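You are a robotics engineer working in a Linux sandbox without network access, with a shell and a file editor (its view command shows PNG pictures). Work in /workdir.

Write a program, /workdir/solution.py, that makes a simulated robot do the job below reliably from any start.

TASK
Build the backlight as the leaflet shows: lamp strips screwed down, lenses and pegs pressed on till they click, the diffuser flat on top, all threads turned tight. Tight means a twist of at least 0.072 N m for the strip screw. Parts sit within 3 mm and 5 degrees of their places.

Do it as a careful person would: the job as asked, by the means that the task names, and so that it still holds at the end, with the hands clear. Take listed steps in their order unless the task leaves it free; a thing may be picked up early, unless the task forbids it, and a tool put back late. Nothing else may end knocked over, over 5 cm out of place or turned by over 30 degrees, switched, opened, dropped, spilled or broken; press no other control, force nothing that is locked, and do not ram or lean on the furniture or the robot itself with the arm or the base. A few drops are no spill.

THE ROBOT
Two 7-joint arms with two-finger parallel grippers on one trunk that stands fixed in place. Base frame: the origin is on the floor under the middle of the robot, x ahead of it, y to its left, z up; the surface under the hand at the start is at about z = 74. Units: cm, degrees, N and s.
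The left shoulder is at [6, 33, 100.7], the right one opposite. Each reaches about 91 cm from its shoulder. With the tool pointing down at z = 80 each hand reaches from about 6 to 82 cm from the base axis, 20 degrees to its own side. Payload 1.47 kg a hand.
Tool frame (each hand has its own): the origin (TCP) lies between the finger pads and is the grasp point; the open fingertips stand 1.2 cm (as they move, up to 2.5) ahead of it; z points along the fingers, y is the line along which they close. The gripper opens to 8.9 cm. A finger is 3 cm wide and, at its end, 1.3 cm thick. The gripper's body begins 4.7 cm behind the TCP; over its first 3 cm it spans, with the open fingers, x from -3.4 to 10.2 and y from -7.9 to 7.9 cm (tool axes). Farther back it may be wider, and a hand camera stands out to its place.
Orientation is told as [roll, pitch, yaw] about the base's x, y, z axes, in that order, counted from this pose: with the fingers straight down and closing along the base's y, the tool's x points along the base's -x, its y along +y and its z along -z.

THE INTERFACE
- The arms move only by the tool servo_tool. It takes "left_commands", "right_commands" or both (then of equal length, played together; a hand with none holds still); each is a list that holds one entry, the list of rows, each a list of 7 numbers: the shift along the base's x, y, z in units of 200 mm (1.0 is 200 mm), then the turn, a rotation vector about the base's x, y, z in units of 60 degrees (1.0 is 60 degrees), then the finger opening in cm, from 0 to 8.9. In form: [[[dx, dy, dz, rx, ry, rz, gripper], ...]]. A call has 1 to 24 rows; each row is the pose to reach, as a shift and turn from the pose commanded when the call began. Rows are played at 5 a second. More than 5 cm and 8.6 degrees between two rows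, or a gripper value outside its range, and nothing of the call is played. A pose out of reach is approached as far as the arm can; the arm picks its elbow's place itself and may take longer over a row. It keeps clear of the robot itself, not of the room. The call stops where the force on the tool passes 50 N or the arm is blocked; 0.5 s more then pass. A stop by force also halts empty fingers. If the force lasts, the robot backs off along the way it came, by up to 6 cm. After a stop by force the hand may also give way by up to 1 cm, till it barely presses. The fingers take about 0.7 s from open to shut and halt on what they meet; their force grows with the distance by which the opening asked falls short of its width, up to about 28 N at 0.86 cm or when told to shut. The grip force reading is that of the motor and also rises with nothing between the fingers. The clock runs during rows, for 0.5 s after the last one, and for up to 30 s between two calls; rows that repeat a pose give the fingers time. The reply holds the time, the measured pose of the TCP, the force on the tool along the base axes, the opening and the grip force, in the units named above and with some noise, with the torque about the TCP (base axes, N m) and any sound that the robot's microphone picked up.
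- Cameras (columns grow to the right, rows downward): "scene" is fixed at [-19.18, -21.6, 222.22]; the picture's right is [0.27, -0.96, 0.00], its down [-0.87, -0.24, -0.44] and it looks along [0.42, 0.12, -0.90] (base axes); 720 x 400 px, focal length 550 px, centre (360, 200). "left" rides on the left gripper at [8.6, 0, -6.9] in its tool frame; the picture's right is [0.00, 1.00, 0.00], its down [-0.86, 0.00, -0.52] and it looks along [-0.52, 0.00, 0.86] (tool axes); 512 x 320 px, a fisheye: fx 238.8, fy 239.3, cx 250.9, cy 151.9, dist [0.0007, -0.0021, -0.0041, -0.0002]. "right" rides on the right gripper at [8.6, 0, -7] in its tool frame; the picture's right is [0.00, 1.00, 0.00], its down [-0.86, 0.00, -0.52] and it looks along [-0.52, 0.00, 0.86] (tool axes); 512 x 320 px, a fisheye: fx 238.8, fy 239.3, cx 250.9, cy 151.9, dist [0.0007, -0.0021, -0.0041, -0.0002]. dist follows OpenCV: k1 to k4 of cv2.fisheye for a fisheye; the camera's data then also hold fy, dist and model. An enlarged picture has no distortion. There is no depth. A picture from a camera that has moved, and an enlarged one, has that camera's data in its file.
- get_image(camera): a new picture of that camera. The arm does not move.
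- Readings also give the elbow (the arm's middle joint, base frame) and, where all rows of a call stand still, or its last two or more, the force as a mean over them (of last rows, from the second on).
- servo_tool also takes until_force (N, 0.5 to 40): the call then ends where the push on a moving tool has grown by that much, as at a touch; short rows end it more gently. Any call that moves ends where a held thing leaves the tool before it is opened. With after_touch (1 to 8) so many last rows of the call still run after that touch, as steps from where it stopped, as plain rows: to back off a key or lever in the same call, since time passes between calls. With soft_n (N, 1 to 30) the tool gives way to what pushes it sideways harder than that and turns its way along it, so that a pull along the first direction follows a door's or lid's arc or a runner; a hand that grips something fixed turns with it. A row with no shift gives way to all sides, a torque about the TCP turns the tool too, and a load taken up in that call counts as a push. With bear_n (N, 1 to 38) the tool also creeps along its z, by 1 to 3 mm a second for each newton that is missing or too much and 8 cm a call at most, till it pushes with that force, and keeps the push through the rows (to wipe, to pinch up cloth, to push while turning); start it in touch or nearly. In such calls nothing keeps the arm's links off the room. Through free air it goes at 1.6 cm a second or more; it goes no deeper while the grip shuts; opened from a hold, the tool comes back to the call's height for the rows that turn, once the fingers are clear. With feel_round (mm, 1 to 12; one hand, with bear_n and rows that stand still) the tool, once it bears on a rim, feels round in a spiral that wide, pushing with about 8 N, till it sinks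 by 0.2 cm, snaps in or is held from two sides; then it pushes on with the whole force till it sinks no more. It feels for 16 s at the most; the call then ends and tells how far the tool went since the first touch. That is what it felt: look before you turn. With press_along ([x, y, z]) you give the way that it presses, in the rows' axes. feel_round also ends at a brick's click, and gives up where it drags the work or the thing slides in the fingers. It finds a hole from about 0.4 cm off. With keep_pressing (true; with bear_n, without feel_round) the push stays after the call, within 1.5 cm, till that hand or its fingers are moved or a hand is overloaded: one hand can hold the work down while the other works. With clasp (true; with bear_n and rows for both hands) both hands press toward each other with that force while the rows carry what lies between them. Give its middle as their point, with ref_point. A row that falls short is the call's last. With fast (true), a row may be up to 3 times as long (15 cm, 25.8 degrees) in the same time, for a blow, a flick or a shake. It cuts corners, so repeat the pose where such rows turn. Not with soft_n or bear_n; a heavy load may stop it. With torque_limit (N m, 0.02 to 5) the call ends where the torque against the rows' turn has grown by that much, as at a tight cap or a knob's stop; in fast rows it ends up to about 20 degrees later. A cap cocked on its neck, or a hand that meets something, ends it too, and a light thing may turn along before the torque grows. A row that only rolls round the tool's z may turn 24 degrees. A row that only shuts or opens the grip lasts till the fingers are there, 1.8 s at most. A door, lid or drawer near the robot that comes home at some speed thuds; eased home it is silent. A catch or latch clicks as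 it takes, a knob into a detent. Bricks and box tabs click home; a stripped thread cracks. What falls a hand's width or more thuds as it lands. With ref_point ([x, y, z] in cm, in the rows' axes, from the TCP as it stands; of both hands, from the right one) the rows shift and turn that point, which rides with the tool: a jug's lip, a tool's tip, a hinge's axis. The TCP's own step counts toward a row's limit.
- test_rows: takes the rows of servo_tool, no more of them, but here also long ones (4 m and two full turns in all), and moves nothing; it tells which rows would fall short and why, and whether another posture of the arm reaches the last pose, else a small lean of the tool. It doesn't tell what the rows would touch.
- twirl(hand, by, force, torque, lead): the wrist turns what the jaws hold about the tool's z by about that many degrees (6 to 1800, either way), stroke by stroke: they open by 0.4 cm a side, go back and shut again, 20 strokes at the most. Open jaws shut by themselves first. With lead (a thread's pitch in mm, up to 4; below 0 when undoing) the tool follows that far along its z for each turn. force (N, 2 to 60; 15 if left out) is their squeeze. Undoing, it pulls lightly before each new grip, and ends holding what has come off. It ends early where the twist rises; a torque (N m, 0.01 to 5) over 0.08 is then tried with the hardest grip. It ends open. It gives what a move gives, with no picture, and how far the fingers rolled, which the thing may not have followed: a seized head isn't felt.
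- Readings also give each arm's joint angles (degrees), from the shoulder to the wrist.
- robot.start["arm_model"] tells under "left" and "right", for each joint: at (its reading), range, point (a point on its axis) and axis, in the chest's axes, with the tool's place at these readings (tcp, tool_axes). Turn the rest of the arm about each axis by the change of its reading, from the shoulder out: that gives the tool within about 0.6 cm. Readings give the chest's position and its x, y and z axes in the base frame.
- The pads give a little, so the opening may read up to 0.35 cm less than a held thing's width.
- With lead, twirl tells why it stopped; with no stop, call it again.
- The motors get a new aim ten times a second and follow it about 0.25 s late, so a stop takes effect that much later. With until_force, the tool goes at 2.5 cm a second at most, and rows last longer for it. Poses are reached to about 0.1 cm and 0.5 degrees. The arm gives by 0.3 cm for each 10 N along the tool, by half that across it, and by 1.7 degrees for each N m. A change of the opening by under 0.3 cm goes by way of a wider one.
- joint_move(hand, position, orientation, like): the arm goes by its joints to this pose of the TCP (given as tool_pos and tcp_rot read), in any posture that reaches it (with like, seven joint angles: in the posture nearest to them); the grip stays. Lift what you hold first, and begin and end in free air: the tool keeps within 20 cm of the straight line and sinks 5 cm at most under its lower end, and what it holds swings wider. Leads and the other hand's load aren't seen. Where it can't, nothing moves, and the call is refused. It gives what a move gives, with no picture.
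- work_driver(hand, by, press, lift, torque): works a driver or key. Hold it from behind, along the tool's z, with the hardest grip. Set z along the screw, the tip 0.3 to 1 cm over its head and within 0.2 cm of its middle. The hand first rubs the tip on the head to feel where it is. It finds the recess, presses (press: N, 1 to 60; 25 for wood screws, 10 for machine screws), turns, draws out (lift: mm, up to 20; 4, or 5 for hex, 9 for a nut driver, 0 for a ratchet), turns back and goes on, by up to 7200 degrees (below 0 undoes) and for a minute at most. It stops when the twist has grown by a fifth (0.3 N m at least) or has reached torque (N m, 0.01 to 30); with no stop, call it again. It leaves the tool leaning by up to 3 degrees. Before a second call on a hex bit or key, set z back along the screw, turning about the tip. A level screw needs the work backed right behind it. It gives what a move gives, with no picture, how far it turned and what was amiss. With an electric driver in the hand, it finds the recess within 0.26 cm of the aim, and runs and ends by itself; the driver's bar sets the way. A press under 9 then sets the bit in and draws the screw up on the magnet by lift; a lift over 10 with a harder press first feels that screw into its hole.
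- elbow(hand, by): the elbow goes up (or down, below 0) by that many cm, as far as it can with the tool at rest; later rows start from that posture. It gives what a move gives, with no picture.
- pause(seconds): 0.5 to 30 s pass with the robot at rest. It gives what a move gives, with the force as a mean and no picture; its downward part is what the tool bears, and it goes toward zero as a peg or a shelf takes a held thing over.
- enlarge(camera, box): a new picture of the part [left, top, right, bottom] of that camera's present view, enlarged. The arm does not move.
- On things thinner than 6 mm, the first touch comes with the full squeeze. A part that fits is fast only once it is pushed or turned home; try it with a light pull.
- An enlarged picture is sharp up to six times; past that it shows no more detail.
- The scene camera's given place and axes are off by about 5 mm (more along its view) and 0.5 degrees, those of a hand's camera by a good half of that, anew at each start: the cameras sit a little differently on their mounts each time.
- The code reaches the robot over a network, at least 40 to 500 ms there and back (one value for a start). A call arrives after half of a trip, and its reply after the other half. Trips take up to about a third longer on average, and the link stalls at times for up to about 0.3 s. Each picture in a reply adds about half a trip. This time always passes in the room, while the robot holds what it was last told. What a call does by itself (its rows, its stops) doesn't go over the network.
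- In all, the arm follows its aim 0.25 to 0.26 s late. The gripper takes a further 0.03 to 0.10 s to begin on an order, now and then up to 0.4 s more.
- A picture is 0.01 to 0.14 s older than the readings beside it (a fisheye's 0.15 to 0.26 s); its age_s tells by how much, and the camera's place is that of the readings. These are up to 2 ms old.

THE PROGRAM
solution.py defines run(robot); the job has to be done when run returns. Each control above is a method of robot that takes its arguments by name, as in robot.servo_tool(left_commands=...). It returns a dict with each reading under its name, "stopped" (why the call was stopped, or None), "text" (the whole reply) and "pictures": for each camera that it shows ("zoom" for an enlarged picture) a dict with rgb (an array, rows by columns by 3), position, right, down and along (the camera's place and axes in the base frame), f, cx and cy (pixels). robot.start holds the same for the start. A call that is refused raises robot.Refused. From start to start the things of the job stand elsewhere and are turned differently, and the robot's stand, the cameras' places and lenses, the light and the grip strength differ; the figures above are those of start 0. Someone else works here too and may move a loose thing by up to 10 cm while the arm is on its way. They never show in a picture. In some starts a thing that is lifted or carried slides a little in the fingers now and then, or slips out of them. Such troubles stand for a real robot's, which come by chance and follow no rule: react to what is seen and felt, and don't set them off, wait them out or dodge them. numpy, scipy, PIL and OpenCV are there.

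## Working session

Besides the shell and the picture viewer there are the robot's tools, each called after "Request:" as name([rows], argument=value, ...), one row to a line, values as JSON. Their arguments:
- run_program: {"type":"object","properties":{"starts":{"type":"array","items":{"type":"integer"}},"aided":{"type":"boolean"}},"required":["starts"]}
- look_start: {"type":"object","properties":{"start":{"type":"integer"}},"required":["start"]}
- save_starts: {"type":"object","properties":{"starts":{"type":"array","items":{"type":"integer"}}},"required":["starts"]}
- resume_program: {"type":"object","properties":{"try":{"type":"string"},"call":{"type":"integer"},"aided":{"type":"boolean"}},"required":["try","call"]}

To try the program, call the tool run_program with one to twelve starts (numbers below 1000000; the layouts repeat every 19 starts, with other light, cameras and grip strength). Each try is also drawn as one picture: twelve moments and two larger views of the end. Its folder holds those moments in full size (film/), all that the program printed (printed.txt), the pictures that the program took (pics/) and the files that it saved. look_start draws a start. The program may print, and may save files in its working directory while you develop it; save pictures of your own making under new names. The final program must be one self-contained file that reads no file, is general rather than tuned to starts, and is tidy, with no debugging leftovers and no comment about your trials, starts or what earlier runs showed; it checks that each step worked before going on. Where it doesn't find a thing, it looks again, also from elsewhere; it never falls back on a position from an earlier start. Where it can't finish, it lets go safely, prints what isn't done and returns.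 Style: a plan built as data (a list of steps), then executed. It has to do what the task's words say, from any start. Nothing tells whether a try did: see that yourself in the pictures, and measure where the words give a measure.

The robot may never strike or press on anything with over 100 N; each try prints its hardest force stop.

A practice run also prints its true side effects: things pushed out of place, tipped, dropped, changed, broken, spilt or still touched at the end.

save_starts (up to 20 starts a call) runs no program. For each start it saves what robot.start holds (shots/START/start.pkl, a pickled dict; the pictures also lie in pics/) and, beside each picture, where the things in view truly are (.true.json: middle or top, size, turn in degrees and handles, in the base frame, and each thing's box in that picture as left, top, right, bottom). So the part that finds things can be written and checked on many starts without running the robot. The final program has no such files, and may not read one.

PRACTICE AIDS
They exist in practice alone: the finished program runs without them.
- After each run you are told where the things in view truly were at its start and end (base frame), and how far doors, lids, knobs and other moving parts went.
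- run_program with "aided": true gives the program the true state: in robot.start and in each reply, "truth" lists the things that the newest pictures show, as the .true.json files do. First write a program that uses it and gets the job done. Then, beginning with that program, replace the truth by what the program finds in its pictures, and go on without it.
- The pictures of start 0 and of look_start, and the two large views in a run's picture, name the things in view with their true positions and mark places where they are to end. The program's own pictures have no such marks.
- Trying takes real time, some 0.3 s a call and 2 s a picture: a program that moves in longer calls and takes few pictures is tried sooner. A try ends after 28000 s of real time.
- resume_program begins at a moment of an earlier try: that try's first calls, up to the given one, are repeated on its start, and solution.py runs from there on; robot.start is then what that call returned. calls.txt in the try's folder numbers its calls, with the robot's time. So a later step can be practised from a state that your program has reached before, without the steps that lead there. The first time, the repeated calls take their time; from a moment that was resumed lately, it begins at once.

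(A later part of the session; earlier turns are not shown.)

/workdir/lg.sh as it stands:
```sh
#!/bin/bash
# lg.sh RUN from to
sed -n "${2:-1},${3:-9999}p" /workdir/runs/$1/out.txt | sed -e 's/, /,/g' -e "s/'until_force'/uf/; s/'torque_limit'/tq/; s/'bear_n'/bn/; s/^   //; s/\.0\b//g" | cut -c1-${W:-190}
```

```bash
cd /workdir; cat src/final/f_steps.py src/final/g_run.py src/final/z_dev.py
```

```text
# ---------------------------------------------------------------- the steps

TIGHT = 0.075  # N m
STROKE = 300  # how far the wrist turns a screw at a time
EDGE = Frame([-DIFFUSER_HALF[0], -5.5, -DIFFUSER_THICKNESS])  # where the diffuser is held
HOOK_SLOPE, SLIDE_SLOPE = 31, 50  # of the finger as it goes under the plate, and as it slips out
GRIP_SLOPE = 13  # of the plate as the hand shuts; on a steeper one it would creep off the pad
SET_SLOPE = 22  # of the plate as it is set down; this keeps the wrist high over the table


def under(plate, slope, opening, depth=2.5):
    """The tool whose lower pad is under the plate's near edge, dipping by `slope` against it."""
    pad = plate @ EDGE @ Frame(axes=turn(Y * slope) @ turn(Z * 35) @ np.c_[Y, Z, X])
    return pad @ Frame([0, opening / 2, depth - tip_length(opening)])


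PINCHED = under(Frame(), 0, DIFFUSER_THICKNESS).inverse()  # the plate in the shut hand


def raised(plate, angle, pivot):
    """The plate with its near edge raised, turned about a line `pivot` beyond its middle."""
    return plate @ Frame(X * pivot, turn(Y * angle)) @ Frame(X * -pivot)


class Job(Picker):
    """The steps of the job. Each raises Mishap unless it has worked."""

    def get_ready(self):
        self.find_pan()
        self.feel_floor()
        for arm in self.active, self.other(self.active):
            self.calibrate(arm)
        self.find_mat()

    def line_up(self, arm, hover, mark, place, size):
        """Hovers over the pan and corrects the pan's place by a mark; finds it anew if it is gone."""
        for _ in range(3):
            self.use(arm).carry(hover(), self.clear_height)
            expected = Frame(self.pan(place()))
            found = sight(arm.zoom(expected.at, size), mark, expected, 1.6, 0.45)
            if found and apart(found.at, expected.at) < 0.7:
                self.pan = self.pan.moved(found.at - expected.at)
                return
            self.find_pan()
        raise Mishap("its place in the pan was not seen")

    # Strips

    def see_strip(self, goal):
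        """Finds a loose strip, and tells from a closer look which end is which."""
        strip = self.locate(STRIP, spun(0, 360, 2), self.pan([-40, 3, 0]), 2.0)
        arm = self.use(self.arm_for(strip.at, goal.at))
        arm.peer(strip.at, 34)
        view = arm.zoom(strip.at, 31)
        strip = sight(view, STRIP, strip, 3, 0.5, spun(-2, 2.1, 0.5) + spun(178, 182.1, 0.5))
        check(strip, "it is not where it was seen")
        return view, with_slope([view], STRIP, strip)

    def hover_at_strip(self, view, strip, holds, goals):
        """Hovers at the best of these holds and looks again; gives the strip and the hold."""
        pegs = search(view, PEG, UPRIGHT, strip.at - Z * 0.5, 14, 0.06, 0.45)
        obstacles = self.obstacles(strip.at, strip.at[2] - STRIP_TOP)
        obstacles += [PEG.block(frame) for _, frame in pegs if PEG.likeness(view, frame) > 0.45]

        def risk(way):
            arm, hold, goal = way
            tight = crowding(strip @ hold, STRIP_WIDTH, PLAY, obstacles)
            stretch = max(0, 3 - arm.margin(strip(hold.at), goal(hold.at)))
            swing = abs(arm.pose_of(goal @ hold)[5] - arm.pose_of(strip @ hold)[5]) / 50
            return tight + stretch + swing + 0.02 * abs(hold.at[0]) + 0.3 * (arm is not self.active)

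        holds = [hold @ Frame(Z * tip_length(2), turn(Z * side) @ FLIP)
                 for hold in holds for side in (0, 180)]
        ways = [(arm, hold, goal) for arm in self.arms for hold in holds for goal in goals
                if arm.can_face(strip @ hold) and arm.can_face(goal @ hold)]
        check(ways, "the hand cannot turn the strip far enough")
        arm, hold, _ = min(ways, key=risk)
        self.use(arm).travel(back(strip @ hold, HOVER), self.clear_height, STRIP_WIDTH + PLAY)
        views = [view, arm.zoom(strip(hold.at * X), 14)]
        near = sight(views[1], STRIP, strip, 2, 0.45)
        check(near, "it was moved while the hand came")
        strip = Frame(crossing(views, [strip.at, near.at]), strip.axes)
        strip = refine(views, STRIP, strip, (X, Y, Z), [strip.axes[:, 1], Z], (3.0, 1.2))
        note("strip", views, STRIP, strip)  #D
        return strip, hold

    def bridges(self):
        """Where a strip can wait, across the pan's walls."""
        return [self.pan @ Frame([-8, 0, PAN_RIM + STRIP_TOP], axes) for axes in spun(-90, 91, 180)]

    def bridge_strip(self, arm):
        tool = min((bridge @ arm.held.inverse() for bridge in self.bridges()),
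                   key=lambda tool: abs(arm.pose_of(tool)[5] - arm.pose[5]))
        arm.carry(tool.moved(Z * 2), self.clear_height + 1)
        arm.shift(Z * -2, step=0.3, until_force=3)
        arm.release(STRIP_WIDTH + PLAY)
        arm.shift(Z * 4)

    def pick_strip(self, goal):
        """A strip that lies flat is too thin to grip; it is first propped up by its connector."""
        holds = [Frame([along, 0, -0.35]) for along in (0, 1.5, -1.5, 3, -3)]
        for _ in range(2):
            view, strip = self.see_strip(goal)
            strip, hold = self.hover_at_strip(view, strip, holds, [goal])
            arm = self.active
            if strip.at[2] > self.ground(strip.at) + 0.5 and self.reach_in(arm, strip @ hold) < 0.1:
                arm.grasp(STRIP, strip, STRIP_WIDTH)
                arm.lift()
                return arm
            arm.shift(Z * 3)
            strip, hold = self.hover_at_strip(view, strip, [CONNECTOR], self.bridges())
            arm = self.active
            check(self.reach_in(arm, strip @ hold) < 0.3, "the fingers met something beside it")
            arm.grasp(STRIP, strip, CONNECTOR_WIDTH)
            arm.lift()
            self.bridge_strip(arm)
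            self.trouble = self.pan.at
        raise Mishap("the fingers met something beside the strip")

    def lay_strip(self, lane):
        place = Frame([0, lane, STRIP_TOP])
        arm = self.pick_strip(self.pan @ place)
        self.line_up(arm, lambda: (self.pan @ place @ arm.held.inverse()).moved(Z * (HOVER + 1)),
                     HOLE, lambda: [4.5 * np.sign(arm.held.axes[0, 0]), 0, 0], 16)
        expected = arm.tool @ arm.held
        view = arm.zoom(arm.tool([5, 0, arm.held.at[2]]), 12)
        held = sight(view, STRIP, expected, 5, 0.2)
        held = held and with_slope([view], STRIP, held)
        note("held strip", [view], STRIP, held, expected)  #D
        check(held and view.match(STRIP, held) > 0.45, "the strip has slid in the fingers")
        arm.held = arm.tool.inverse() @ held
        tool = self.pan @ place @ arm.held.inverse()
        arm.move(tool.moved(Z * 1.1), step=1.5)
        arm.settle(tool.moved(Z * 1.1))
        arm.shift(Z * -1.3, step=0.2, until_force=3)
        log("   strip height", arm.tool.at - tool.at)  #D
        arm.release(STRIP_WIDTH + PLAY)
        arm.shift(Z * 4)
        view = self.find_pan()
        strip = sight(view, STRIP, self.pan @ place, 1.5, 0.5, spun(-1.5, 1.6, 0.5))
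        check(strip, "the strip is not in its place")
        ends = [[x, 0, 0] for x in PINS]
        log("   strip ends", apart(strip(ends), (self.pan @ place)(ends)))  #D
        check(apart(strip(ends), (self.pan @ place)(ends)).max() < 0.17, "the strip is off its pins")
        self.book(STRIP, place.at)

    # Lenses, pegs and screws

    def bring_over(self, arm, place, yaw, aside=(0, 0, 0)):
        """Lowers the held part onto its place till it touches; gives the tool with the part home."""
        part = arm.load

        def home():
            tool = downward(self.pan([*place, part.seat_z]), yaw)
            return tool.moved(-tool.axes @ arm.held.at)

        self.line_up(arm, lambda: home().moved(Z * (HOVER + 0.3)), part.mark,
                     lambda: [*place, part.mark_z], 5)
        expected = arm.tool @ arm.held
        view = arm.zoom(expected.at, 4.5)
        held = sight(view, part, expected, 1.6, 0.2)
        check(held, "it has slid in the fingers")
        note("held", [view], part, held, expected)  #D
        arm.held = arm.tool.inverse() @ held
        start = home().moved(Z * (part.mark_z - part.seat_z + part.foot + 0.3) + aside)
        arm.move(start, step=1.5, until_force=3)
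        arm.settle(start, within=0.04)
        arm.clicked = False
        arm.shift(Z * (home().at[2] - start.at[2] - 0.3), step=0.15, until_force=3)
        log("   touch", arm.tool.at - home().at)  #D
        return home()

    def press_on(self, part, place):
        goal = self.pan([*place, 0])
        arm = self.fetch(part, goal)
        if arm is None:
            return self.book(part, [*place, part.seat_z])
        yaw = min(self.pan.yaw + np.array([0, 180]), key=lambda yaw: abs(wrap(yaw - arm.outward(goal))))
        home = self.bring_over(arm, place, yaw)
        for options in dict(bear_n=8), dict(bear_n=13), dict(bear_n=14, feel_round=3):
            if not arm.clicked:
                arm.servo([arm.pose] * 6, **options)
                log("   pressed", arm.tool.at - home.at)  #D
        check(arm.clicked, "it did not click")
        self.book(part, [*place, part.seat_z])
        arm.release(2 * part.radius + PLAY)
        arm.shift(Z * 4)

    def start_screw(self, lane):
        """Turns the screw into its hole till a light pull shows that the thread has caught."""
        goal = self.pan([0, lane, 0])
        arm = self.fetch(SCREW, goal)
        if arm is None:
            return self.book(SCREW, [0, lane, SCREW.seat_z])
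        for aside in 0 * X, 0 * X, *0.09 * heading(np.array([0, 120, 240])):
            self.bring_over(arm, (0, lane), arm.outward(goal) + 135, aside)
            axis = Frame(arm.tool(arm.held.at))
            arm.move(*[axis @ Frame(axes=axes) @ axis.inverse() @ arm.tool
                       for axes in spun(-20, -281, -20)], bear_n=4)
            for _ in range(3):
                arm.shift(Z * 0.3, step=0.15, rest=3)
                log("   pull", arm.force[2], arm.tool.at)  #D
                if arm.force[2] < -2:
                    self.book(SCREW, [0, lane, SCREW.seat_z])
                    arm.shift(Z * -0.15)
                    arm.release(2 * SCREW.radius + PLAY)
                    return arm.shift(Z * 4)
        raise Mishap("its thread does not catch")

    def straddle(self, arm, hole, yaw):
        """Sets the open fingertips down on the strip, either side of the screw; gives its height."""
        arm.follow([np.r_[arm.pose[:5], yaw]], swing=20)
        arm.settle(downward(hole + Z * (tip_length(2) + 0.25), yaw))
        arm.shift(Z * -0.5, step=0.1, until_force=1.5)
        return arm.tool.at[2] - tip_length(2)

    def tighten(self, lane):
        """Turns the screw by its head, stroke by stroke, till it is down and resists the twist."""
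        self.find_pan()
        hole, apart_by = self.pan([0, lane, STRIP_TOP]), 2 * SCREW.radius + PLAY
        arm = self.use(self.arm_for(hole))
        first = arm.outward(hole) + STROKE / 2
        start = downward(hole + Z * (tip_length(2) + 0.25), first)
        arm.travel(back(start, HOVER), 0, apart_by)
        check(self.reach_in(arm, start) < 0.15, "the fingers met the screw's head")
        strokes, tight = 0, False
        for _ in range(16):
            strip_height = self.straddle(arm, hole, first)
            if strokes >= 9 and (tight := arm.feels_twist(TIGHT)) or strokes == 12:
                break
            if strokes >= 9:
                arm.shift(Z * 0.25)
                self.straddle(arm, hole, first)
            arm.set_grip(0)
            log("   stroke", strokes, arm.tool.at - hole, "w", arm.opening, "G", arm.reply[arm.side + "_grip_force"], np.array(arm.force))  #D
            if abs(arm.opening - 2 * SCREW.radius) < 0.15:
                arm.follow([np.r_[hole[:2], arm.pose[2:5], first - STROKE]], swing=20, rest=0, bear_n=2)
                strokes += 1
            arm.set_grip(apart_by)
            arm.shift(Z * 0.25)
        check(strokes >= 9, "its head slips from the fingers")
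        dev_tight(self, arm, hole)  #D
        arm.shift(Z * 1.2)
        arm.set_grip(0)
        arm.shift(Z * -1.2, step=0.1, until_force=1.5)
        head = arm.tool.at[2] - tip_length(0) - strip_height
        log("   head", head, tight)  #D
        arm.shift(Z * 4)
        self.find_pan()
        check(abs(head - 0.45) < 0.17, "its head is not down on the strip")
        if not tight:
            print("A screw is as tight as the fingers can turn it; its twist was not confirmed.")

    # The diffuser

    def seat(self):
        """The diffuser's frame when it lies on the pan, with its near edge at the right."""
        return self.pan @ Frame(Z * (PAN_RIM + DIFFUSER_THICKNESS), turn(Z * 180))

    def swing_out(self):
        """Takes the right hand to where it changes between pointing down and lying flat."""
        self.right.travel(downward(self.right.shoulder + [29, -25, 0], -190), 0, OPEN)

    def pick_diffuser(self, plate):
        """Hooks a finger under the near edge, raises that a little, and shuts the hand on it."""
        arm = self.use(self.right)
        self.swing_out()
        before = under(plate @ Frame(X * -3.5), HOOK_SLOPE, OPEN)
        arm.move(before.moved(Z * 8))
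        near = sight(arm.zoom(plate(X * -6), 30), DIFFUSER, plate, 3, 0.5)
        check(near and apart(near.at, plate.at) < 0.7, "it was moved while the hand came")
        hooked = under(plate.moved(Z * -0.3), HOOK_SLOPE, OPEN)
        check(not arm.move(before, hooked, step=1.5, until_force=6), "the finger met something under it")
        arm.move(*[under(raised(plate, angle, 13.5), slope - angle, OPEN)
                   for angle, slope in np.linspace((1, HOOK_SLOPE), (5, GRIP_SLOPE), 5)],
                 step=1.2, swing=4, rest=0)
        reach = tip_length(0) - tip_length(OPEN)  # the fingers get longer as they shut
        arm.servo([arm.pose_of(back(arm.tool, reach * share)) for share in (0.6, 1)], [OPEN, 0])
        arm.grasp(DIFFUSER, arm.tool @ PINCHED, DIFFUSER_THICKNESS)
        return arm

    def see_held_diffuser(self):
        """The left camera tells how the plate has sagged and slid in the right hand."""
        arm = self.right
        view = self.left.zoom(self.pan([-1, 0, PAN_RIM]), 50)
        guesses = [raised(arm.tool @ arm.held, sag, -DIFFUSER_HALF[0]) for sag in (0, 4, 8)]
        fits = [sight(view, DIFFUSER, guess, 12, 0.2, spun(-16, 16.1, 2)) for guess in guesses]
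        fits = [refine([view], DIFFUSER, fit, (X, Y, Z), (X, Y, Z)) for fit in fits if fit]
        plate = max(fits, key=lambda fit: view.match(DIFFUSER, fit), default=None)
        note("held plate", [view], DIFFUSER, plate, arm.tool @ arm.held)  #D
        check(plate and view.match(DIFFUSER, plate) > 0.5, "it is not seen in the hand")
        arm.held = arm.tool.inverse() @ plate
        return plate

    def lower_diffuser(self):
        """With the far edge on the pan: opens the hand, lowers the near edge and slips out."""
        arm, seat = self.right, self.seat()
        plate, hinge = arm.tool @ PINCHED, seat @ Frame(X * DIFFUSER_HALF[0])
        grips = np.linspace(DIFFUSER_THICKNESS, OPEN, 14).tolist()
        arm.load, arm.grip = None, OPEN
        arm.servo([arm.pose_of(under(plate, 0, grip)) for grip in grips[1:] + [OPEN]], grips)
        fall = np.degrees(np.arcsin(seat.local((plate @ EDGE).at)[2] / (2 * DIFFUSER_HALF[0]))) - 5
        arm.move(*[under(hinge @ Frame(axes=turn(Y * -angle)) @ hinge.inverse() @ plate, slope, OPEN)
                   for angle, slope in np.linspace((0, 0), (fall, fall + SLIDE_SLOPE - plate.tilt), 9)],
                 step=1.2, swing=5)
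        away = -seat.axes[:, 0]
        arm.shift(2.6 * away - Z, step=0.5, until_force=5)
        arm.shift(2 * away + Z, step=1)
        arm.shift(Z * 10)
        self.swing_out()
        arm.park()

    def lay_diffuser(self):
        plate = self.locate(DIFFUSER, spun(-45, 135, 2), self.pan([33, 2, 0]), 3.2)
        arm = self.pick_diffuser(plate)
        self.active = self.left
        self.find_pan()
        self.left.peer(self.pan([-8, 0, PAN_RIM]), 40)
        short = self.seat() @ Frame(X * -0.6)
        start = (arm.tool @ arm.held).moved(-2 * plate.axes[:, 0])
        goal = raised(short, SET_SLOPE, DIFFUSER_HALF[0])
        swing = Rotation.from_matrix(goal.axes @ start.axes.T).as_rotvec(degrees=True)
        way = [start.moved(share * (goal.at - start.at) + Z * 8, share * swing)
               for share in np.linspace(0, 1, 10)]
        arm.move(*[frame @ arm.held.inverse() for frame in way], step=2, swing=4)
        for height in 2.0, 1.3:
            goal = raised(short, self.see_held_diffuser().tilt, DIFFUSER_HALF[0])
            arm.move(goal.moved(Z * height) @ arm.held.inverse(), step=1, swing=2)
        arm.settle(goal.moved(Z * 1.3) @ arm.held.inverse())
        arm.shift(Z * -1.6, step=0.3)
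        arm.shift(short.axes[:, 0] * 0.7, step=0.1, until_force=2)
        self.lower_diffuser()

    def nudge_diffuser(self, plate, last):
        """Pushes the plate's edge in where it sticks out most, but not where it was pushed last."""
        seat, (length, width) = self.seat(), DIFFUSER_HALF
        spots = [seat @ Frame(axes=turn(Z * side)) @ Frame([out, share * (half - 5), 0])
                 for side, out, half in zip(range(0, 360, 90), (length, width) * 2, (width, length) * 2)
                 for share in (-1, 0, 1)]

        def excess(spot):
            return spot.local(plate(seat.local(spot.at)))[0]

        spot = max((spot for spot in spots if self.arm_for(spot.at).margin(spot.at) > 0),
                   key=lambda spot: excess(spot) * (0.5 if apart(spot.at, last) < 1 else 1))
        arm = self.use(self.arm_for(spot.at))
        outside = excess(spot) + 0.8
        tool = downward(spot([outside + FINGER_HALF_WIDTH, 0, tip_length(0) - 0.05]),
                        wrap(2 * spot.yaw, 2 * arm.outward(spot.at)) / 2)
        arm.travel(back(tool, HOVER), self.clear_height, 0)
        if self.reach_in(arm, tool) < 0.3:
            arm.shift(spot.axes[:, 0] * -(outside + 0.25), step=0.15, until_force=5)
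            arm.shift(spot.axes[:, 0] * 0.5)
        arm.shift(Z * 4)
        log("   nudged", seat.local(spot.at), excess(spot))  #D
        return spot.at

    def seat_diffuser(self):
        """Looks and feels whether the plate lies flat between the guides; nudges it till it does."""
        seat = self.seat()
        last = seat.at
        for _ in range(10):
            view = self.look_down(seat.at, 36).zoom(seat.at, 46)
            plate = sight(view, DIFFUSER, seat, 12, 0.5, spun(-16, 16.1, 1))
            check(plate, "it is not on the pan")
            if apart(plate.at, seat.at) < 0.6:
                arm = self.use(self.arm_for(seat.at))
                tool = downward(seat.at + Z * tip_length(0), arm.outward(seat.at))
                arm.travel(back(tool, 2), self.clear_height, 0)
                arm.shift(Z * -2.5, step=0.15, until_force=2)
                height = arm.tool.at[2] - tool.at[2]
                log("   seat", seat.local(plate.at), plate.yaw - seat.yaw, height)  #D
                arm.shift(Z * 5)
                if abs(height) < 0.17:
                    return
            last = self.nudge_diffuser(plate, last)
        raise Mishap("it does not drop between the guides")

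    def book(self, shape, place):
        self.fitted.append((shape, place))
        self.wanted[shape] -= 1

    def let_go(self):
        """Takes the hands up and puts down what they still hold."""
        for arm in self.right, self.left:
            if arm is self.active or self.active is None:
                with suppress(Mishap):
                    if arm.move(back(arm.tool, 3), step=1.0, until_force=5):
                        arm.release(min(OPEN, arm.opening + PLAY))
                        arm.move(back(arm.tool, 3), step=1.0, until_force=15)
        for arm in self.arms:
            if arm.load is STRIP:
                self.bridge_strip(self.use(arm))
            elif arm.load:
                self.set_down(self.use(arm))

    def recover(self):
        """After a mishap: hands free, and a fresh look round where it happened."""
        self.trouble = (self.active or self.left).tool.at
        self.let_go()
        if any(self.wanted.values()):
            self.find_pan()
        if not self.wanted[STRIP] and any(self.wanted.values()):
            self.scan(self.trouble, ANY_POSTURE)

    def withdraw(self):
        with suppress(Mishap):
            self.let_go()
        for arm in self.arms:
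            with suppress(Mishap):
                arm.park()

# ---------------------------------------------------------------- the plan

ATTEMPTS = 8


def make_plan():
    """The leaflet's steps in their order: what is to be done, the step, and its arguments."""
    return [
        ("find the pan and set the cameras right", Job.get_ready, ()),
        *[("lay a lamp strip on its pins", Job.lay_strip, (lane,)) for lane in LANES],
        *[(task, step, (lane,)) for lane in LANES
          for task, step in (("start a screw", Job.start_screw), ("turn it tight", Job.tighten))],
        *[("press a lens on", Job.press_on, (LENS, (x, lane))) for x in LEDS for lane in LANES],
        *[("press a peg in", Job.press_on, (PEG, (x, 0))) for x in PEG_HOLES],
        ("lay the diffuser on top", Job.lay_diffuser, ()),
        ("seat the diffuser between the guides", Job.seat_diffuser, ()),
    ]


def carry_out(job, task, step, arguments):
    for _ in range(ATTEMPTS):
        try:
            log("==", task, arguments[-1:])  #D
            step(job, *arguments)
            return True
        except Mishap as mishap:
            print(f"{task}: {mishap}")
            log("!! MISHAP", task, mishap)  #D
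        try:
            job.recover()
        except Mishap as mishap:
            print(f"while recovering: {mishap}")
            log("!! RECOVER", mishap)  #D
    return False


def run(robot):
    robot = Recorder(robot)  #D
    job, plan = Job(robot), make_plan()
    plan = dev_plan(job, plan)  #D
    while plan and carry_out(job, *plan[0]):
        plan.pop(0)
        job.trouble = None
        checkpoint(job, plan)  #D
    job.withdraw()
    for task, _, _ in plan:
        print("Not done:", task)

# ======== dev hooks
import pickle, time, os, traceback
T0=time.time(); OUT=open('out.txt','w',buffering=1); REC=None
def _r(x):
    if isinstance(x,(np.ndarray,float,np.floating)): return np.round(np.asarray(x,float),2).tolist()
    return x
def log(*a): print(*[_r(x) for x in a],file=OUT)
class Recorder:
    def __init__(s,robot):
        global REC; REC=s
        s.r=robot; s.start=robot.start; s.Refused=robot.Refused; s.n=0; s.t=0; s.truth={}; s.last=[]; s.f=open('pics.pkl','wb'); s.k=0
    def __getattr__(s,name):
        def call(**kw):
            s.n+=1
            r=getattr(s.r,name)(**kw); s.t=r.get('time',s.t)
            for k,p in r.get('pictures',{}).items():
                if name in('enlarge','get_image'):
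                    s.k+=1; p['id']=s.k; p['truth']=r.get('truth') or []
                    q=dict(p); q['rgb']=cv2.imencode('.jpg',p['rgb'],[1,97])[1]; q['side']=kw['camera']; q['fix']=FIXES.get(kw['camera'],lambda:0)()
                    pickle.dump(q,s.f); s.f.flush()
                    for t in p['truth']: s.truth[t['name'],tuple(np.round(t['centre'],0))]=t
            return r
        return call
FIXES={}
def name_of(shape): return getattr(shape,'name',None) or [k for k,v in globals().items() if v is shape][0]
TRUE={'lens':'lamp lens','peg':'support peg','screw':'strip screw','STRIP':'lamp strip','PAN':'backlight pan','PAN_MARKS':'backlight pan','DIFFUSER':'diffuser plate'}
def note(tag,views,shape,frame,expected=None):
    n=name_of(shape); ids=[v.picture.get('id') for v in views]
    if frame is None: return log('  ',tag,n,ids,'NONE')
    with open('fits.pkl','ab') as f: pickle.dump((tag,n,ids,frame.at,frame.axes),f)
    tt=[t for t in views[-1].picture.get('truth',[]) if t['name']==TRUE.get(n) and apart(t['centre'],frame.at)<3]
    t=min(tt,key=lambda t:apart(t['centre'],frame.at)) if tt else None
    sc=[round(float(shape.likeness(v,frame) if hasattr(shape,'likeness') else v.match(shape,frame)),2) for v in views]
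    log('  ',tag,n,ids,sc,frame.at,'y%.1f t%.0f'%(frame.yaw,frame.tilt),*(['d',frame.at-expected.at] if expected else []),*(['TRUE',t['centre'][:2],t['foot_top_z'],t['yaw'],t['tilt']] if t else []))
def _say(s,o):
    extra=[l for l in s.reply['text'].split('\n') if not l.startswith(('left','right','chest','time')) and 'asked' not in l]
    log('   >',s.side[0],o,s.pose,'F',np.array(s.reply[s.side+'_contact_force']),'w',s.opening,'STOP' if s.reply['stopped'] else '',*[e[:300] for e in extra])
Arm.say=_say
def report(job):
    for shape in SCREW,LENS,PEG:
        n=name_of(shape); T=[t for t in REC.truth.values() if t['name']==TRUE[n]]
        S=sorted((s for s in job.sightings if s.shape is shape),key=lambda s:-s.likeness)
        log('  seen',n,' '.join('%.2f%s%s'%(s.likeness,'L'*int(s.frame.tilt>40),'*' if any(apart(s.frame.at,t['centre'])<1.2 for t in T) else '(%.0f,%.0f)'%tuple(s.frame.at[:2])) for s in S[:job.wanted[shape]+6]))
        log('    true',[(*t['centre'][:2],t['foot_top_z'][0],t['tilt']) for t in T])
def state(job,plan):
    f=lambda F:(F.at.tolist(),F.axes.tolist())
    return dict(left=len(plan),table=float(job.table),pan=f(job.pan),fix=[a.fix.tolist() for a in job.arms],active=(job.active or job.left).side,
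      fitted=[(name_of(s),list(map(float,p))) for s,p in job.fitted],sightings=[(name_of(s.shape),f(s.frame),float(s.likeness)) for s in job.sightings],surveys=job.surveys,grips=[float(a.grip) for a in job.arms])
def checkpoint(job,plan):
    log('-- done; call',REC.n,'t',REC.t,'rt',round(time.time()-T0))
    with open('states.txt','a') as f: f.write(repr((REC.n,state(job,plan)))+'\n')
def dev_plan(job,plan):
    for a in job.arms: FIXES[a.side]=lambda a=a:a.fix.copy()
    if 'STATE' in globals():
        S=STATE; sh=lambda n:globals()[n.upper()]; F=lambda f:Frame(f[0],np.array(f[1]))
        job.table=S['table']; job.pan=F(S['pan']); job.active=getattr(job,S['active']); job.surveys=S['surveys']
        for a,x,g in zip(job.arms,S['fix'],S['grips']): a.fix=np.array(x); a.grip=g
        for n,p in S['fitted']: job.book(sh(n),p)
        job.sightings=[Sighting(sh(n),F(f),l) for n,f,l in S['sightings']]
        plan=plan[len(plan)-S['left']:]
    return dev_filter(job,plan) if 'dev_filter' in globals() else plan
def dev_tight(job,arm,hole): pass
_run=run
def run(robot):
    try: _run(robot)
    except Exception: log(traceback.format_exc()); print("CRASH")
```

```bash
cd /workdir; cat src/t7.py; cat src/sel.py; for s in 2; do grep -n "MISHAP\|RECOVER\|==" runs/029_start$s/out.txt | cut -c1-220; done; echo; for s in 13 14; do grep -n "MISHAP\|RECOVER\|==" runs/029_start$s/out.txt | cut -c1-220; echo; done
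```

```text
ATTEMPTS=3
HARD={0:(6.1,-12.2),2:(8.2,3.4),5:(5.1,3.7),12:(20.4,-4.3),13:(-13.5,-9.2),14:(-12.5,-10.1),17:(14.5,-6.3),15:(-17.4,-6.8)}
def tr(arm,at):
    T=arm.zoom(at,5).picture['truth']
    return [(t['yaw'],t['foot_top_z'][0]) for t in T if ('screw' in t['name'] and apart(t['centre'],at)<2) or 'pan' in t['name']]
def texp(job,lane):
    job.find_pan(); hole=job.pan([0,lane,STRIP_TOP]); arm=job.use(job.arm_for(hole)); W=2*SCREW.radius+PLAY
    first=arm.outward(hole)+150
    start=downward(hole+Z*(tip_length(2)+0.25),first); arm.travel(back(start,HOVER),0,W); job.reach_in(arm,start)
    z=job.straddle(arm,hole,first); G=lambda:arm.reply[arm.side+'_grip_force']
    for g in 0,0.45,0:
        arm.shift(Z*0.45); arm.settle(downward(np.r_[hole[:2],z+tip_length(2)+0.45],first)); arm.set_grip(g); out=[]
        for k in range(9):
            arm.shift(Z*-0.12,rest=2); out.append((round(arm.tool.at[2]-z-tip_length(2),2),arm.force[2]))
        log('X push G',G(),'w',arm.opening,out); arm.shift(Z*0.3); arm.set_grip(W)
    for g in [0]*4+[0.65]*5+[0.45]*3+[0.22]*3+[0]*6:
        job.straddle(arm,hole,first); arm.set_grip(g); w=arm.opening
        arm.follow([np.r_[hole[:2],arm.pose[2:5],first-300]],swing=20,rest=0,bear_n=2); f=G()
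        arm.set_grip(W); arm.shift(Z*0.25); log('X stroke',g,'G',f,'w',w,tr(arm,hole))
    for tq in .06,.068,.074,.08,.09:
        job.straddle(arm,hole,first); log('X twist',tq,arm.feels_twist(tq)); arm.shift(Z*0.25)
    arm.shift(Z*4)
def drv(job):
    at=job.mat([-5,-8.5,1.6]); arm=job.use(job.arm_for(at)); tool=downward(at+Z*tip_length(3),job.mat.yaw)
    arm.travel(back(tool,5),job.clear_height+2,5); v=arm.zoom(at,20); log('X truth',[t['name'] for t in v.picture['truth']])
    log('X short',job.reach_in(arm,tool)); arm.set_grip(0); log('X w',arm.opening)
    s=arm.shift(Z*3,step=.5,until_force=6); arm.shift(0*Z,rest=4); log('X lift',s,arm.force,arm.opening); arm.zoom(at,20)
    if not s: arm.shift(Z*-3.2,step=.3,until_force=3)
    arm.set_grip(5); arm.shift(Z*6)
def dev_filter(job,plan):
    k=which(job)
    def once(f,*a):
        def step(job):
            try: f(job,*a)
            except Mishap as m: log('X MISHAP',m)
        return ('exp',step,())
    if k in HARD:
        job.wanted[SCREW]=job.wanted[PEG]=0; job.wanted[LENS]=1
        def look(job):
            p=job.mat([*HARD[k],0]); job.scan(p+[3,3,0],UPRIGHT); job.sightings=[s for s in job.sightings if apart(s.frame.at,p)<1.5]; log('X',len(job.sightings))
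        return plan[:3]+[once(look),plan[7]]
    if k==16: return [plan[0],once(drv)]
    job.wanted[LENS]=job.wanted[PEG]=0; job.wanted[STRIP]=job.wanted[SCREW]=1
    return [plan[0],plan[1],plan[3],once(texp,4.5)]

STARTS={3: [48.23, 20.4, 99.15], 8: [45.71, 20.99, 104.65], 5: [45.07, 10.56, 101.68], 17: [38.28, 8.23, 107.99], 9: [38.6, 25.53, 109.07], 2: [43.0, 17.11, 100.76], 11: [43.16, 16.72, 101.27], 13: [36.3, 14.69, 109.09], 6: [46.37, 22.94, 99.85], 14: [51.6, 9.14, 101.59], 7: [43.8, 14.94, 105.35], 0: [47.43, 46.19, 108.36], 10: [46.56, 26.21, 99.36], 18: [40.28, 22.79, 104.77], 15: [58.31, 32.33, 101.22], 12: [40.53, 22.35, 106.21], 16: [42.48, 18.36, 104.37], 4: [46.36, 33.07, 105.83], 1: [47.23, 43.34, 100.68]}
def which(job):
    p=np.array(job.robot.start['left_tool_pos']); return min(STARTS,key=lambda k:np.linalg.norm(p-STARTS[k]))
def only(job,plan,words):
    keep=[s for s in plan if s[1] is Job.get_ready or any(w in s[0] for w in words)]
    return keep
1:== find the pan and set the cameras right ()
10:== lay a lamp strip on its pins (4.5,)
32:== lay a lamp strip on its pins (-4.5,)
54:== exp ()
61:== press a lens on ((-10.0, 4.5),)
115:!! MISHAP press a lens on it did not click
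127:== press a lens on ((-10.0, 4.5),)
151:!! MISHAP press a lens on stopped in row 6 (left hand): it sank and bears again, or is held from two sides; the commanded pose is now the measured one
160:== press a lens on ((-10.0, 4.5),)
185:!! MISHAP press a lens on its place in the pan was not seen

1:== find the pan and set the cameras right ()
10:== lay a lamp strip on its pins (4.5,)
22:!! MISHAP lay a lamp strip on its pins the right hand lost what it held
26:== lay a lamp strip on its pins (4.5,)
37:!! MISHAP lay a lamp strip on its pins the fingers did not shut on the thing as they should
41:== lay a lamp strip on its pins (4.5,)
54:!! MISHAP lay a lamp strip on its pins the right hand lost what it held

1:== find the pan and set the cameras right ()
10:== lay a lamp strip on its pins (4.5,)
32:== lay a lamp strip on its pins (-4.5,)
53:!! MISHAP lay a lamp strip on its pins the strip is off its pins
57:== lay a lamp strip on its pins (-4.5,)
79:== exp ()
86:== press a lens on ((-10.0, 4.5),)
120:!! MISHAP press a lens on the right hand lost what it held
130:== press a lens on ((-10.0, 4.5),)
287:!! MISHAP press a lens on none could be taken upright
294:== press a lens on ((-10.0, 4.5),)
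451:!! MISHAP press a lens on none could be taken upright
```

View /workdir/start0/pics/000_scene.png

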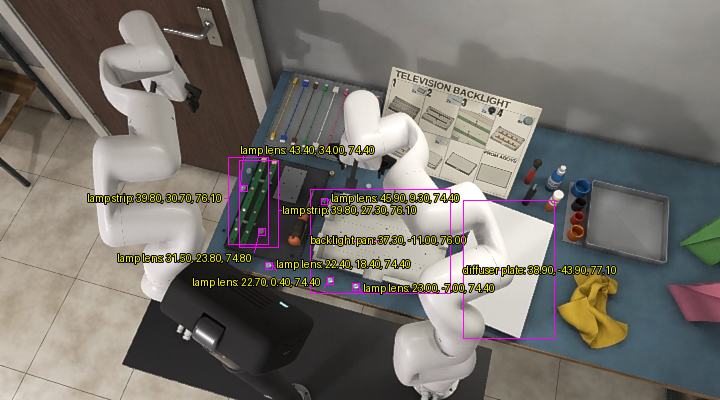

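```bash
cd /workdir; W=200 ./lg.sh 029_start2 86 190
```

```text
settled 1 [0.01,0.01,-0.01,-0.1,0.2,0]
grasp 1.8 1.76 [-1.53,0,2.33]
> l {uf: 4.5} [47.92,19.25,80.51,0.1,-46.2,90] F [0,-0.2,0.1] w 1.8 
> l {uf: 3} [39.16,-6.58,79.32,0.2,-45.7,-49.7] F [0.8,0.7,0.2] w 1.8 
> l {uf: 2} [39.37,-6.43,78.01,0.2,-45.7,-49.7] F [0.1,0.1,1.5] w 1.8 STOP
identify lens [38] [0.72] [39.64,-6.83,75.24] y0 t0 TRUE [39.8,-6.9] [74.9,75.8] 64 0
grasp left fit yaw -50 lean 0 at [0,0,2.42] play 0.8 cost 0 crowd 0 refused 0
sight lens [39] [0.76] [39.78,-6.87,75.24] y0 t0 d [0.13,-0.04,0] TRUE [39.8,-6.9] [74.9,75.8] 64 0
   fits [(0,0.69),(3,0.7),(180,0.67)]
hover lens [38,39] [0.68,0.7] [39.68,-6.78,75.05] y0 t0 d [0.03,0.05,-0.19] TRUE [39.8,-6.9] [74.9,75.8] 64 0
> l {uf: 4} [39.42,-6.63,79,-0.1,0,-50.1] F [0.6,0.2,0.7] w 2.55 
settled 2 [0.04,-0.04,-0.04,0.1,0,0.1]
> l {uf: 3} [39.64,-6.7,77.42,0.3,0.2,-49.7] F [-0.5,-0.4,0.5] w 2.55 
settled 1 [-0.01,-0.02,-0.06,-0.2,0.3,0]
grasp 1.83 1.76 [-0,0,2.48]
> l {uf: 4.5} [39.61,-6.73,80.56,0.2,-0.2,-50] F [0.2,0.5,0.7] w 1.83 
sight LED [40] [0.97] [44.33,-5.79,75.36] y0 t0 d [0,0.07,0]
sight lens [41] [0.58] [44.24,-5.8,79.18] y-45 t0 d [-0.02,0.12,0] TRUE [44.2,-6.1] [79.1,80] 19 0
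held lens [41] [0.58] [44.24,-5.8,79.18] y-45 t0 d [-0.02,0.12,0] TRUE [44.2,-6.1] [79.1,80] 19 0
> l {uf: 3} [44.29,-5.89,78.4,-0.1,-0.1,-95] F [-0.4,-0.3,0.4] w 1.83 
settled 1 [-0.02,0.03,-0.03,0,-0.1,0.04]
> l {uf: 3} [44.45,-6.01,77.99,0.2,0.3,-95] F [-0.5,-0.8,0.1] w 1.83 STOP
touch [0.1,-0.1,0.07]
> l {bn: 8} [44.48,-6.09,77.99,0.3,0.2,-95] F [-0.7,1.6,9] w 1.83 
pressed [0.13,-0.18,0.07]
> l {bn: 13} [44.49,-6.11,77.95,0.3,0.2,-95] F [-1.6,2.3,12.2] w 1.83 
pressed [0.14,-0.2,0.03]
> l {bn: 14,'feel_round': 3} [44.72,-6.19,77.75,0.2,0,-94.6] F [-2.1,3.7,8.1] w 1.83  the left tool went since the first touch: [0.23,-0.06,-0.18]
pressed [0.37,-0.28,-0.17]
!! MISHAP press a lens on it did not click
> l {uf: 5} [44.83,-6.24,80.38,0.2,0.1,-94.9] F [1,0.7,0.2] w 1.83 
> l {uf: 3} [39.77,-6.83,79.14,-0,0.3,-49.7] F [-0.5,0.4,-0.4] w 1.83 
> l {uf: 2} [39.73,-6.91,77.58,-0,0.2,-49.7] F [0.7,-0.7,0.4] w 1.83 STOP
locate PAN [42] [0.83] [39.73,-14.96,74.9] y-96.1 t0 TRUE [39.7,-15] [74,78] -96 0
sight PAN_MARKS [43] [0.8] [39.72,-14.95,74.9] y-96.1 t0 d [-0.01,0.01,0] TRUE [39.7,-15] [74,78] -96 0
scan lens [45] [0.71] [37,0.16,75.78] y82.5 t90
scan lens [45] [0.67] [45.64,-0.73,75.78] y84.9 t90
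scan lens [46] [0.89] [54.74,-6.3,74.36] y0 t0 TRUE [54.8,-6.3] [74,74.9] 103 0
scan lens [46] [0.55] [45.47,-15.63,75.78] y-6 t90
scan lens [47] [0.56] [46.91,-2.15,75.78] y-4.1 t90
scan lens [47] [0.56] [46.75,-3.78,75.78] y-5.8 t90
== press a lens on ((-10,4.5),)
identify lens [48] [0.7] [39.68,-6.88,75.24] y0 t0 TRUE [39.8,-7] [74.9,75.8] 63 0
grasp left fit yaw -20 lean 0 at [0,0,2.42] play 0.8 cost 0.05 crowd 0 refused 0
sight lens [49] [0.79] [39.8,-6.94,75.24] y0 t0 d [0.13,-0.06,0] TRUE [39.8,-7] [74.9,75.8] 63 0
   fits [(0,0.74),(1,0.73),(180,0.56)]
hover lens [48,49] [0.72,0.77] [39.68,-6.89,75.05] y0 t0 d [-0,-0.01,-0.2] TRUE [39.8,-7] [74.9,75.8] 63 0
> l {uf: 4} [39.95,-7.01,78.99,0.3,0.1,-20.2] F [0.5,-0.1,-0.5] w 2.53 
settled 2 [-0.01,0.02,0.05,0.1,-0.2,0.1]
> l {uf: 3} [39.68,-6.92,77.43,-0.1,-0.3,-20] F [0.6,-1.2,-0.2] w 2.53 
settled 0 [-0,0.03,0.04,0.1,0.3,0]
grasp 1.75 1.76 [-0.03,-0,2.38]
> l {uf: 4.5} [39.6,-6.78,80.57,-0.1,-0.3,-20] F [0.8,0.3,0.2] w 1.75 
sight LED [50] [0.97] [45.24,-5.49,75.36] y0 t0 d [-0.02,0,0]
sight lens [51] [0.87] [45.2,-5.56,79.31] y-76.1 t1 d [-0.01,0.04,0] TRUE [45.2,-5.8] [79.2,80.1] -14 1
held lens [51] [0.87] [45.2,-5.56,79.31] y-76.1 t1 d [-0.01,0.04,0] TRUE [45.2,-5.8] [79.2,80.1] -14 1
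> l {uf: 3} [45.24,-5.4,78.38,-0.1,-0.1,-96.1] F [0.3,0.5,-0.3] w 1.75 
settled 2 [0.02,-0,0.02,0.1,0.1,-0.14]
> l {uf: 3} [45.29,-5.57,77.9,-0.1,0,-96.1] F [0,0.5,1.2] w 1.75 STOP
touch [0.04,-0.02,0.07]
> l {bn: 8} [45.33,-5.67,77.9,0.2,-0.3,-96.1] F [0.3,0.2,6.6] w 1.75 
pressed [0.08,-0.12,0.07]
> l {bn: 13} [45.39,-5.77,77.86,0.3,-0.4,-96.1] F [-0.3,0.8,10.9] w 1.75 
pressed [0.14,-0.22,0.03]
> l {bn: 14,'feel_round': 3} [45.01,-5.55,77.57,0.2,-0.4,-96] F [-0.4,0.4,0.8] w 1.75 STOP the left tool went since the first touch: [-0.37,0.21,-0.27] heard: snap stopped in row 6 (left hand): it san
!! MISHAP press a lens on stopped in row 6 (left hand): it sank and bears again,or is held from two sides; the commanded pose is now the measured one
> l {uf: 5} [44.87,-5.64,80.6,0.2,-0.3,-96] F [0.1,-0.8,-0.8] w 1.75 
> l {uf: 3} [40.77,-6.46,79.03,0.1,-0.3,-49] F [-0.2,1.3,1.3] w 1.75 
> l {uf: 2} [40.73,-6.39,78.25,0.1,-0.1,-49] F [-0.5,-0.7,0.6] w 1.75 STOP heard: pop
locate PAN [52] [0.82] [39.6,-15.11,74.9] y-96 t0 TRUE [39.5,-15.1] [74,78] -96 0
sight PAN_MARKS [53] [0.87] [39.6,-15.09,74.9] y-96 t0 d [-0,0.02,0] TRUE [39.5,-15.1] [74,78] -96 0
scan lens [56] [0.57] [49.33,-13.66,75.78] y21.5 t90
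scan lens [56] [0.55] [49.43,-14.01,78.1] y23.2 t90
scan lens [56] [0.55] [47.88,-12.54,75.78] y-131.1 t90
== press a lens on ((-10,4.5),)
identify lens [58] [0.82] [40.62,-6.46,75.52] y0 t0 TRUE [40.7,-6.5] [75.7,77] 33 10
grasp left fit yaw -60 lean 0 at [0,0,2.42] play 0.8 cost 0 crowd 0 refused 0
sight lens [59] [0.58] [40.51,-5.96,75.52] y0 t0 d [-0.11,0.49,0] TRUE [40.7,-6.5] [75.7,77] 33 10
   fits [(0,0.7),(9,0.89),(180,0.59)]
hover lens [58,59] [0.88,0.89] [40.72,-6.44,76.19] y0.1 t9 d [0.11,0.01,0.66] TRUE [40.7,-6.5] [75.7,77] 33 10
grasp left fit yaw -60.75 lean 0 at [-0,0,2.42] play 0.8 cost 0 crowd 0 refused 0
sight lens [60] [0.92] [40.69,-6.47,76.19] y0.1 t9 d [-0.03,-0.02,0] TRUE [40.7,-6.5] [75.7,77] 33 10
   fits [(0,0.77),(9,0.91),(180,0.6)]
hover lens [58,60] [0.91,0.91] [40.7,-6.46,76.18] y0.1 t9 d [-0.03,-0.02,-0] TRUE [40.7,-6.5] [75.7,77] 33 10
> l {uf: 4} [40.15,-6.64,80.06,7.9,-5.5,-60.5] F [-0.3,-0.4,0.3] w 2.57 
settled 1 [0.01,0.05,-0.02,-0.23,-0.11,-0.25]
> l {uf: 3} [40.32,-6.33,78.56,7.5,-5.7,-60.8] F [0.1,0,-0.5] w 2.57 
settled 1 [0.04,-0.01,-0.02,0.07,0.09,0.05]
grasp 1.82 1.76 [0.02,-0,2.45]
> l {uf: 4.5} [40.26,-6.34,81.67,7.6,-5.7,-60.8] F [0.2,0,-0.5] w 1.82 
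sight LED [61] NONE
locate PAN [62] [0.82] [39.56,-15.04,74.9] y-95.9 t0 TRUE [39.5,-15.1] [74,78] -96 0
sight PAN_MARKS [63] [0.9] [39.55,-15.02,74.9] y-95.9 t0 d [-0.02,0.02,0] TRUE [39.5,-15.1] [74,78] -96 0
sight LED [64] NONE
locate PAN [65] [0.82] [39.58,-15.04,74.9] y-95.8 t0 TRUE [39.5,-15.1] [74,78] -96 0
sight PAN_MARKS [66] [0.9] [39.57,-15.04,74.9] y-95.9 t0 d [-0.01,-0,0] TRUE [39.5,-15.1] [74,78] -96 0
sight LED [67] NONE
locate PAN [68] [0.82] [39.56,-14.98,74.9] y-95.9 t0 TRUE [39.5,-15.1] [74,78] -96 0
sight PAN_MARKS [69] [0.91] [39.58,-15.02,74.9] y-95.9 t0 d [0.03,-0.04,0] TRUE [39.5,-15.1] [74,78] -96 0
!! MISHAP press a lens on its place in the pan was not seen
> r {uf: 5} [36.43,-8.63,104.68,-0.2,-19.2,-61.6] F [0.1,0,1.7] w 8.88 
> l {uf: 3} [40.5,-6.38,79.13,-0,0.2,-49.2] F [0.6,1,-0.2] w 1.82 
> l {uf: 2} [40.48,-6.31,78.76,-0,0.2,-49.2] F [0.1,0.2,0.5] w 1.82 STOP
locate PAN [70] [0.81] [39.55,-15.12,74.9] y-96 t0 TRUE [39.5,-15.1] [74,78] -96 0
sight PAN_MARKS [71] [0.86] [39.55,-15.1,74.9] y-96 t0 d [0,0.02,0] TRUE [39.5,-15.1] [74,78] -96 0
```

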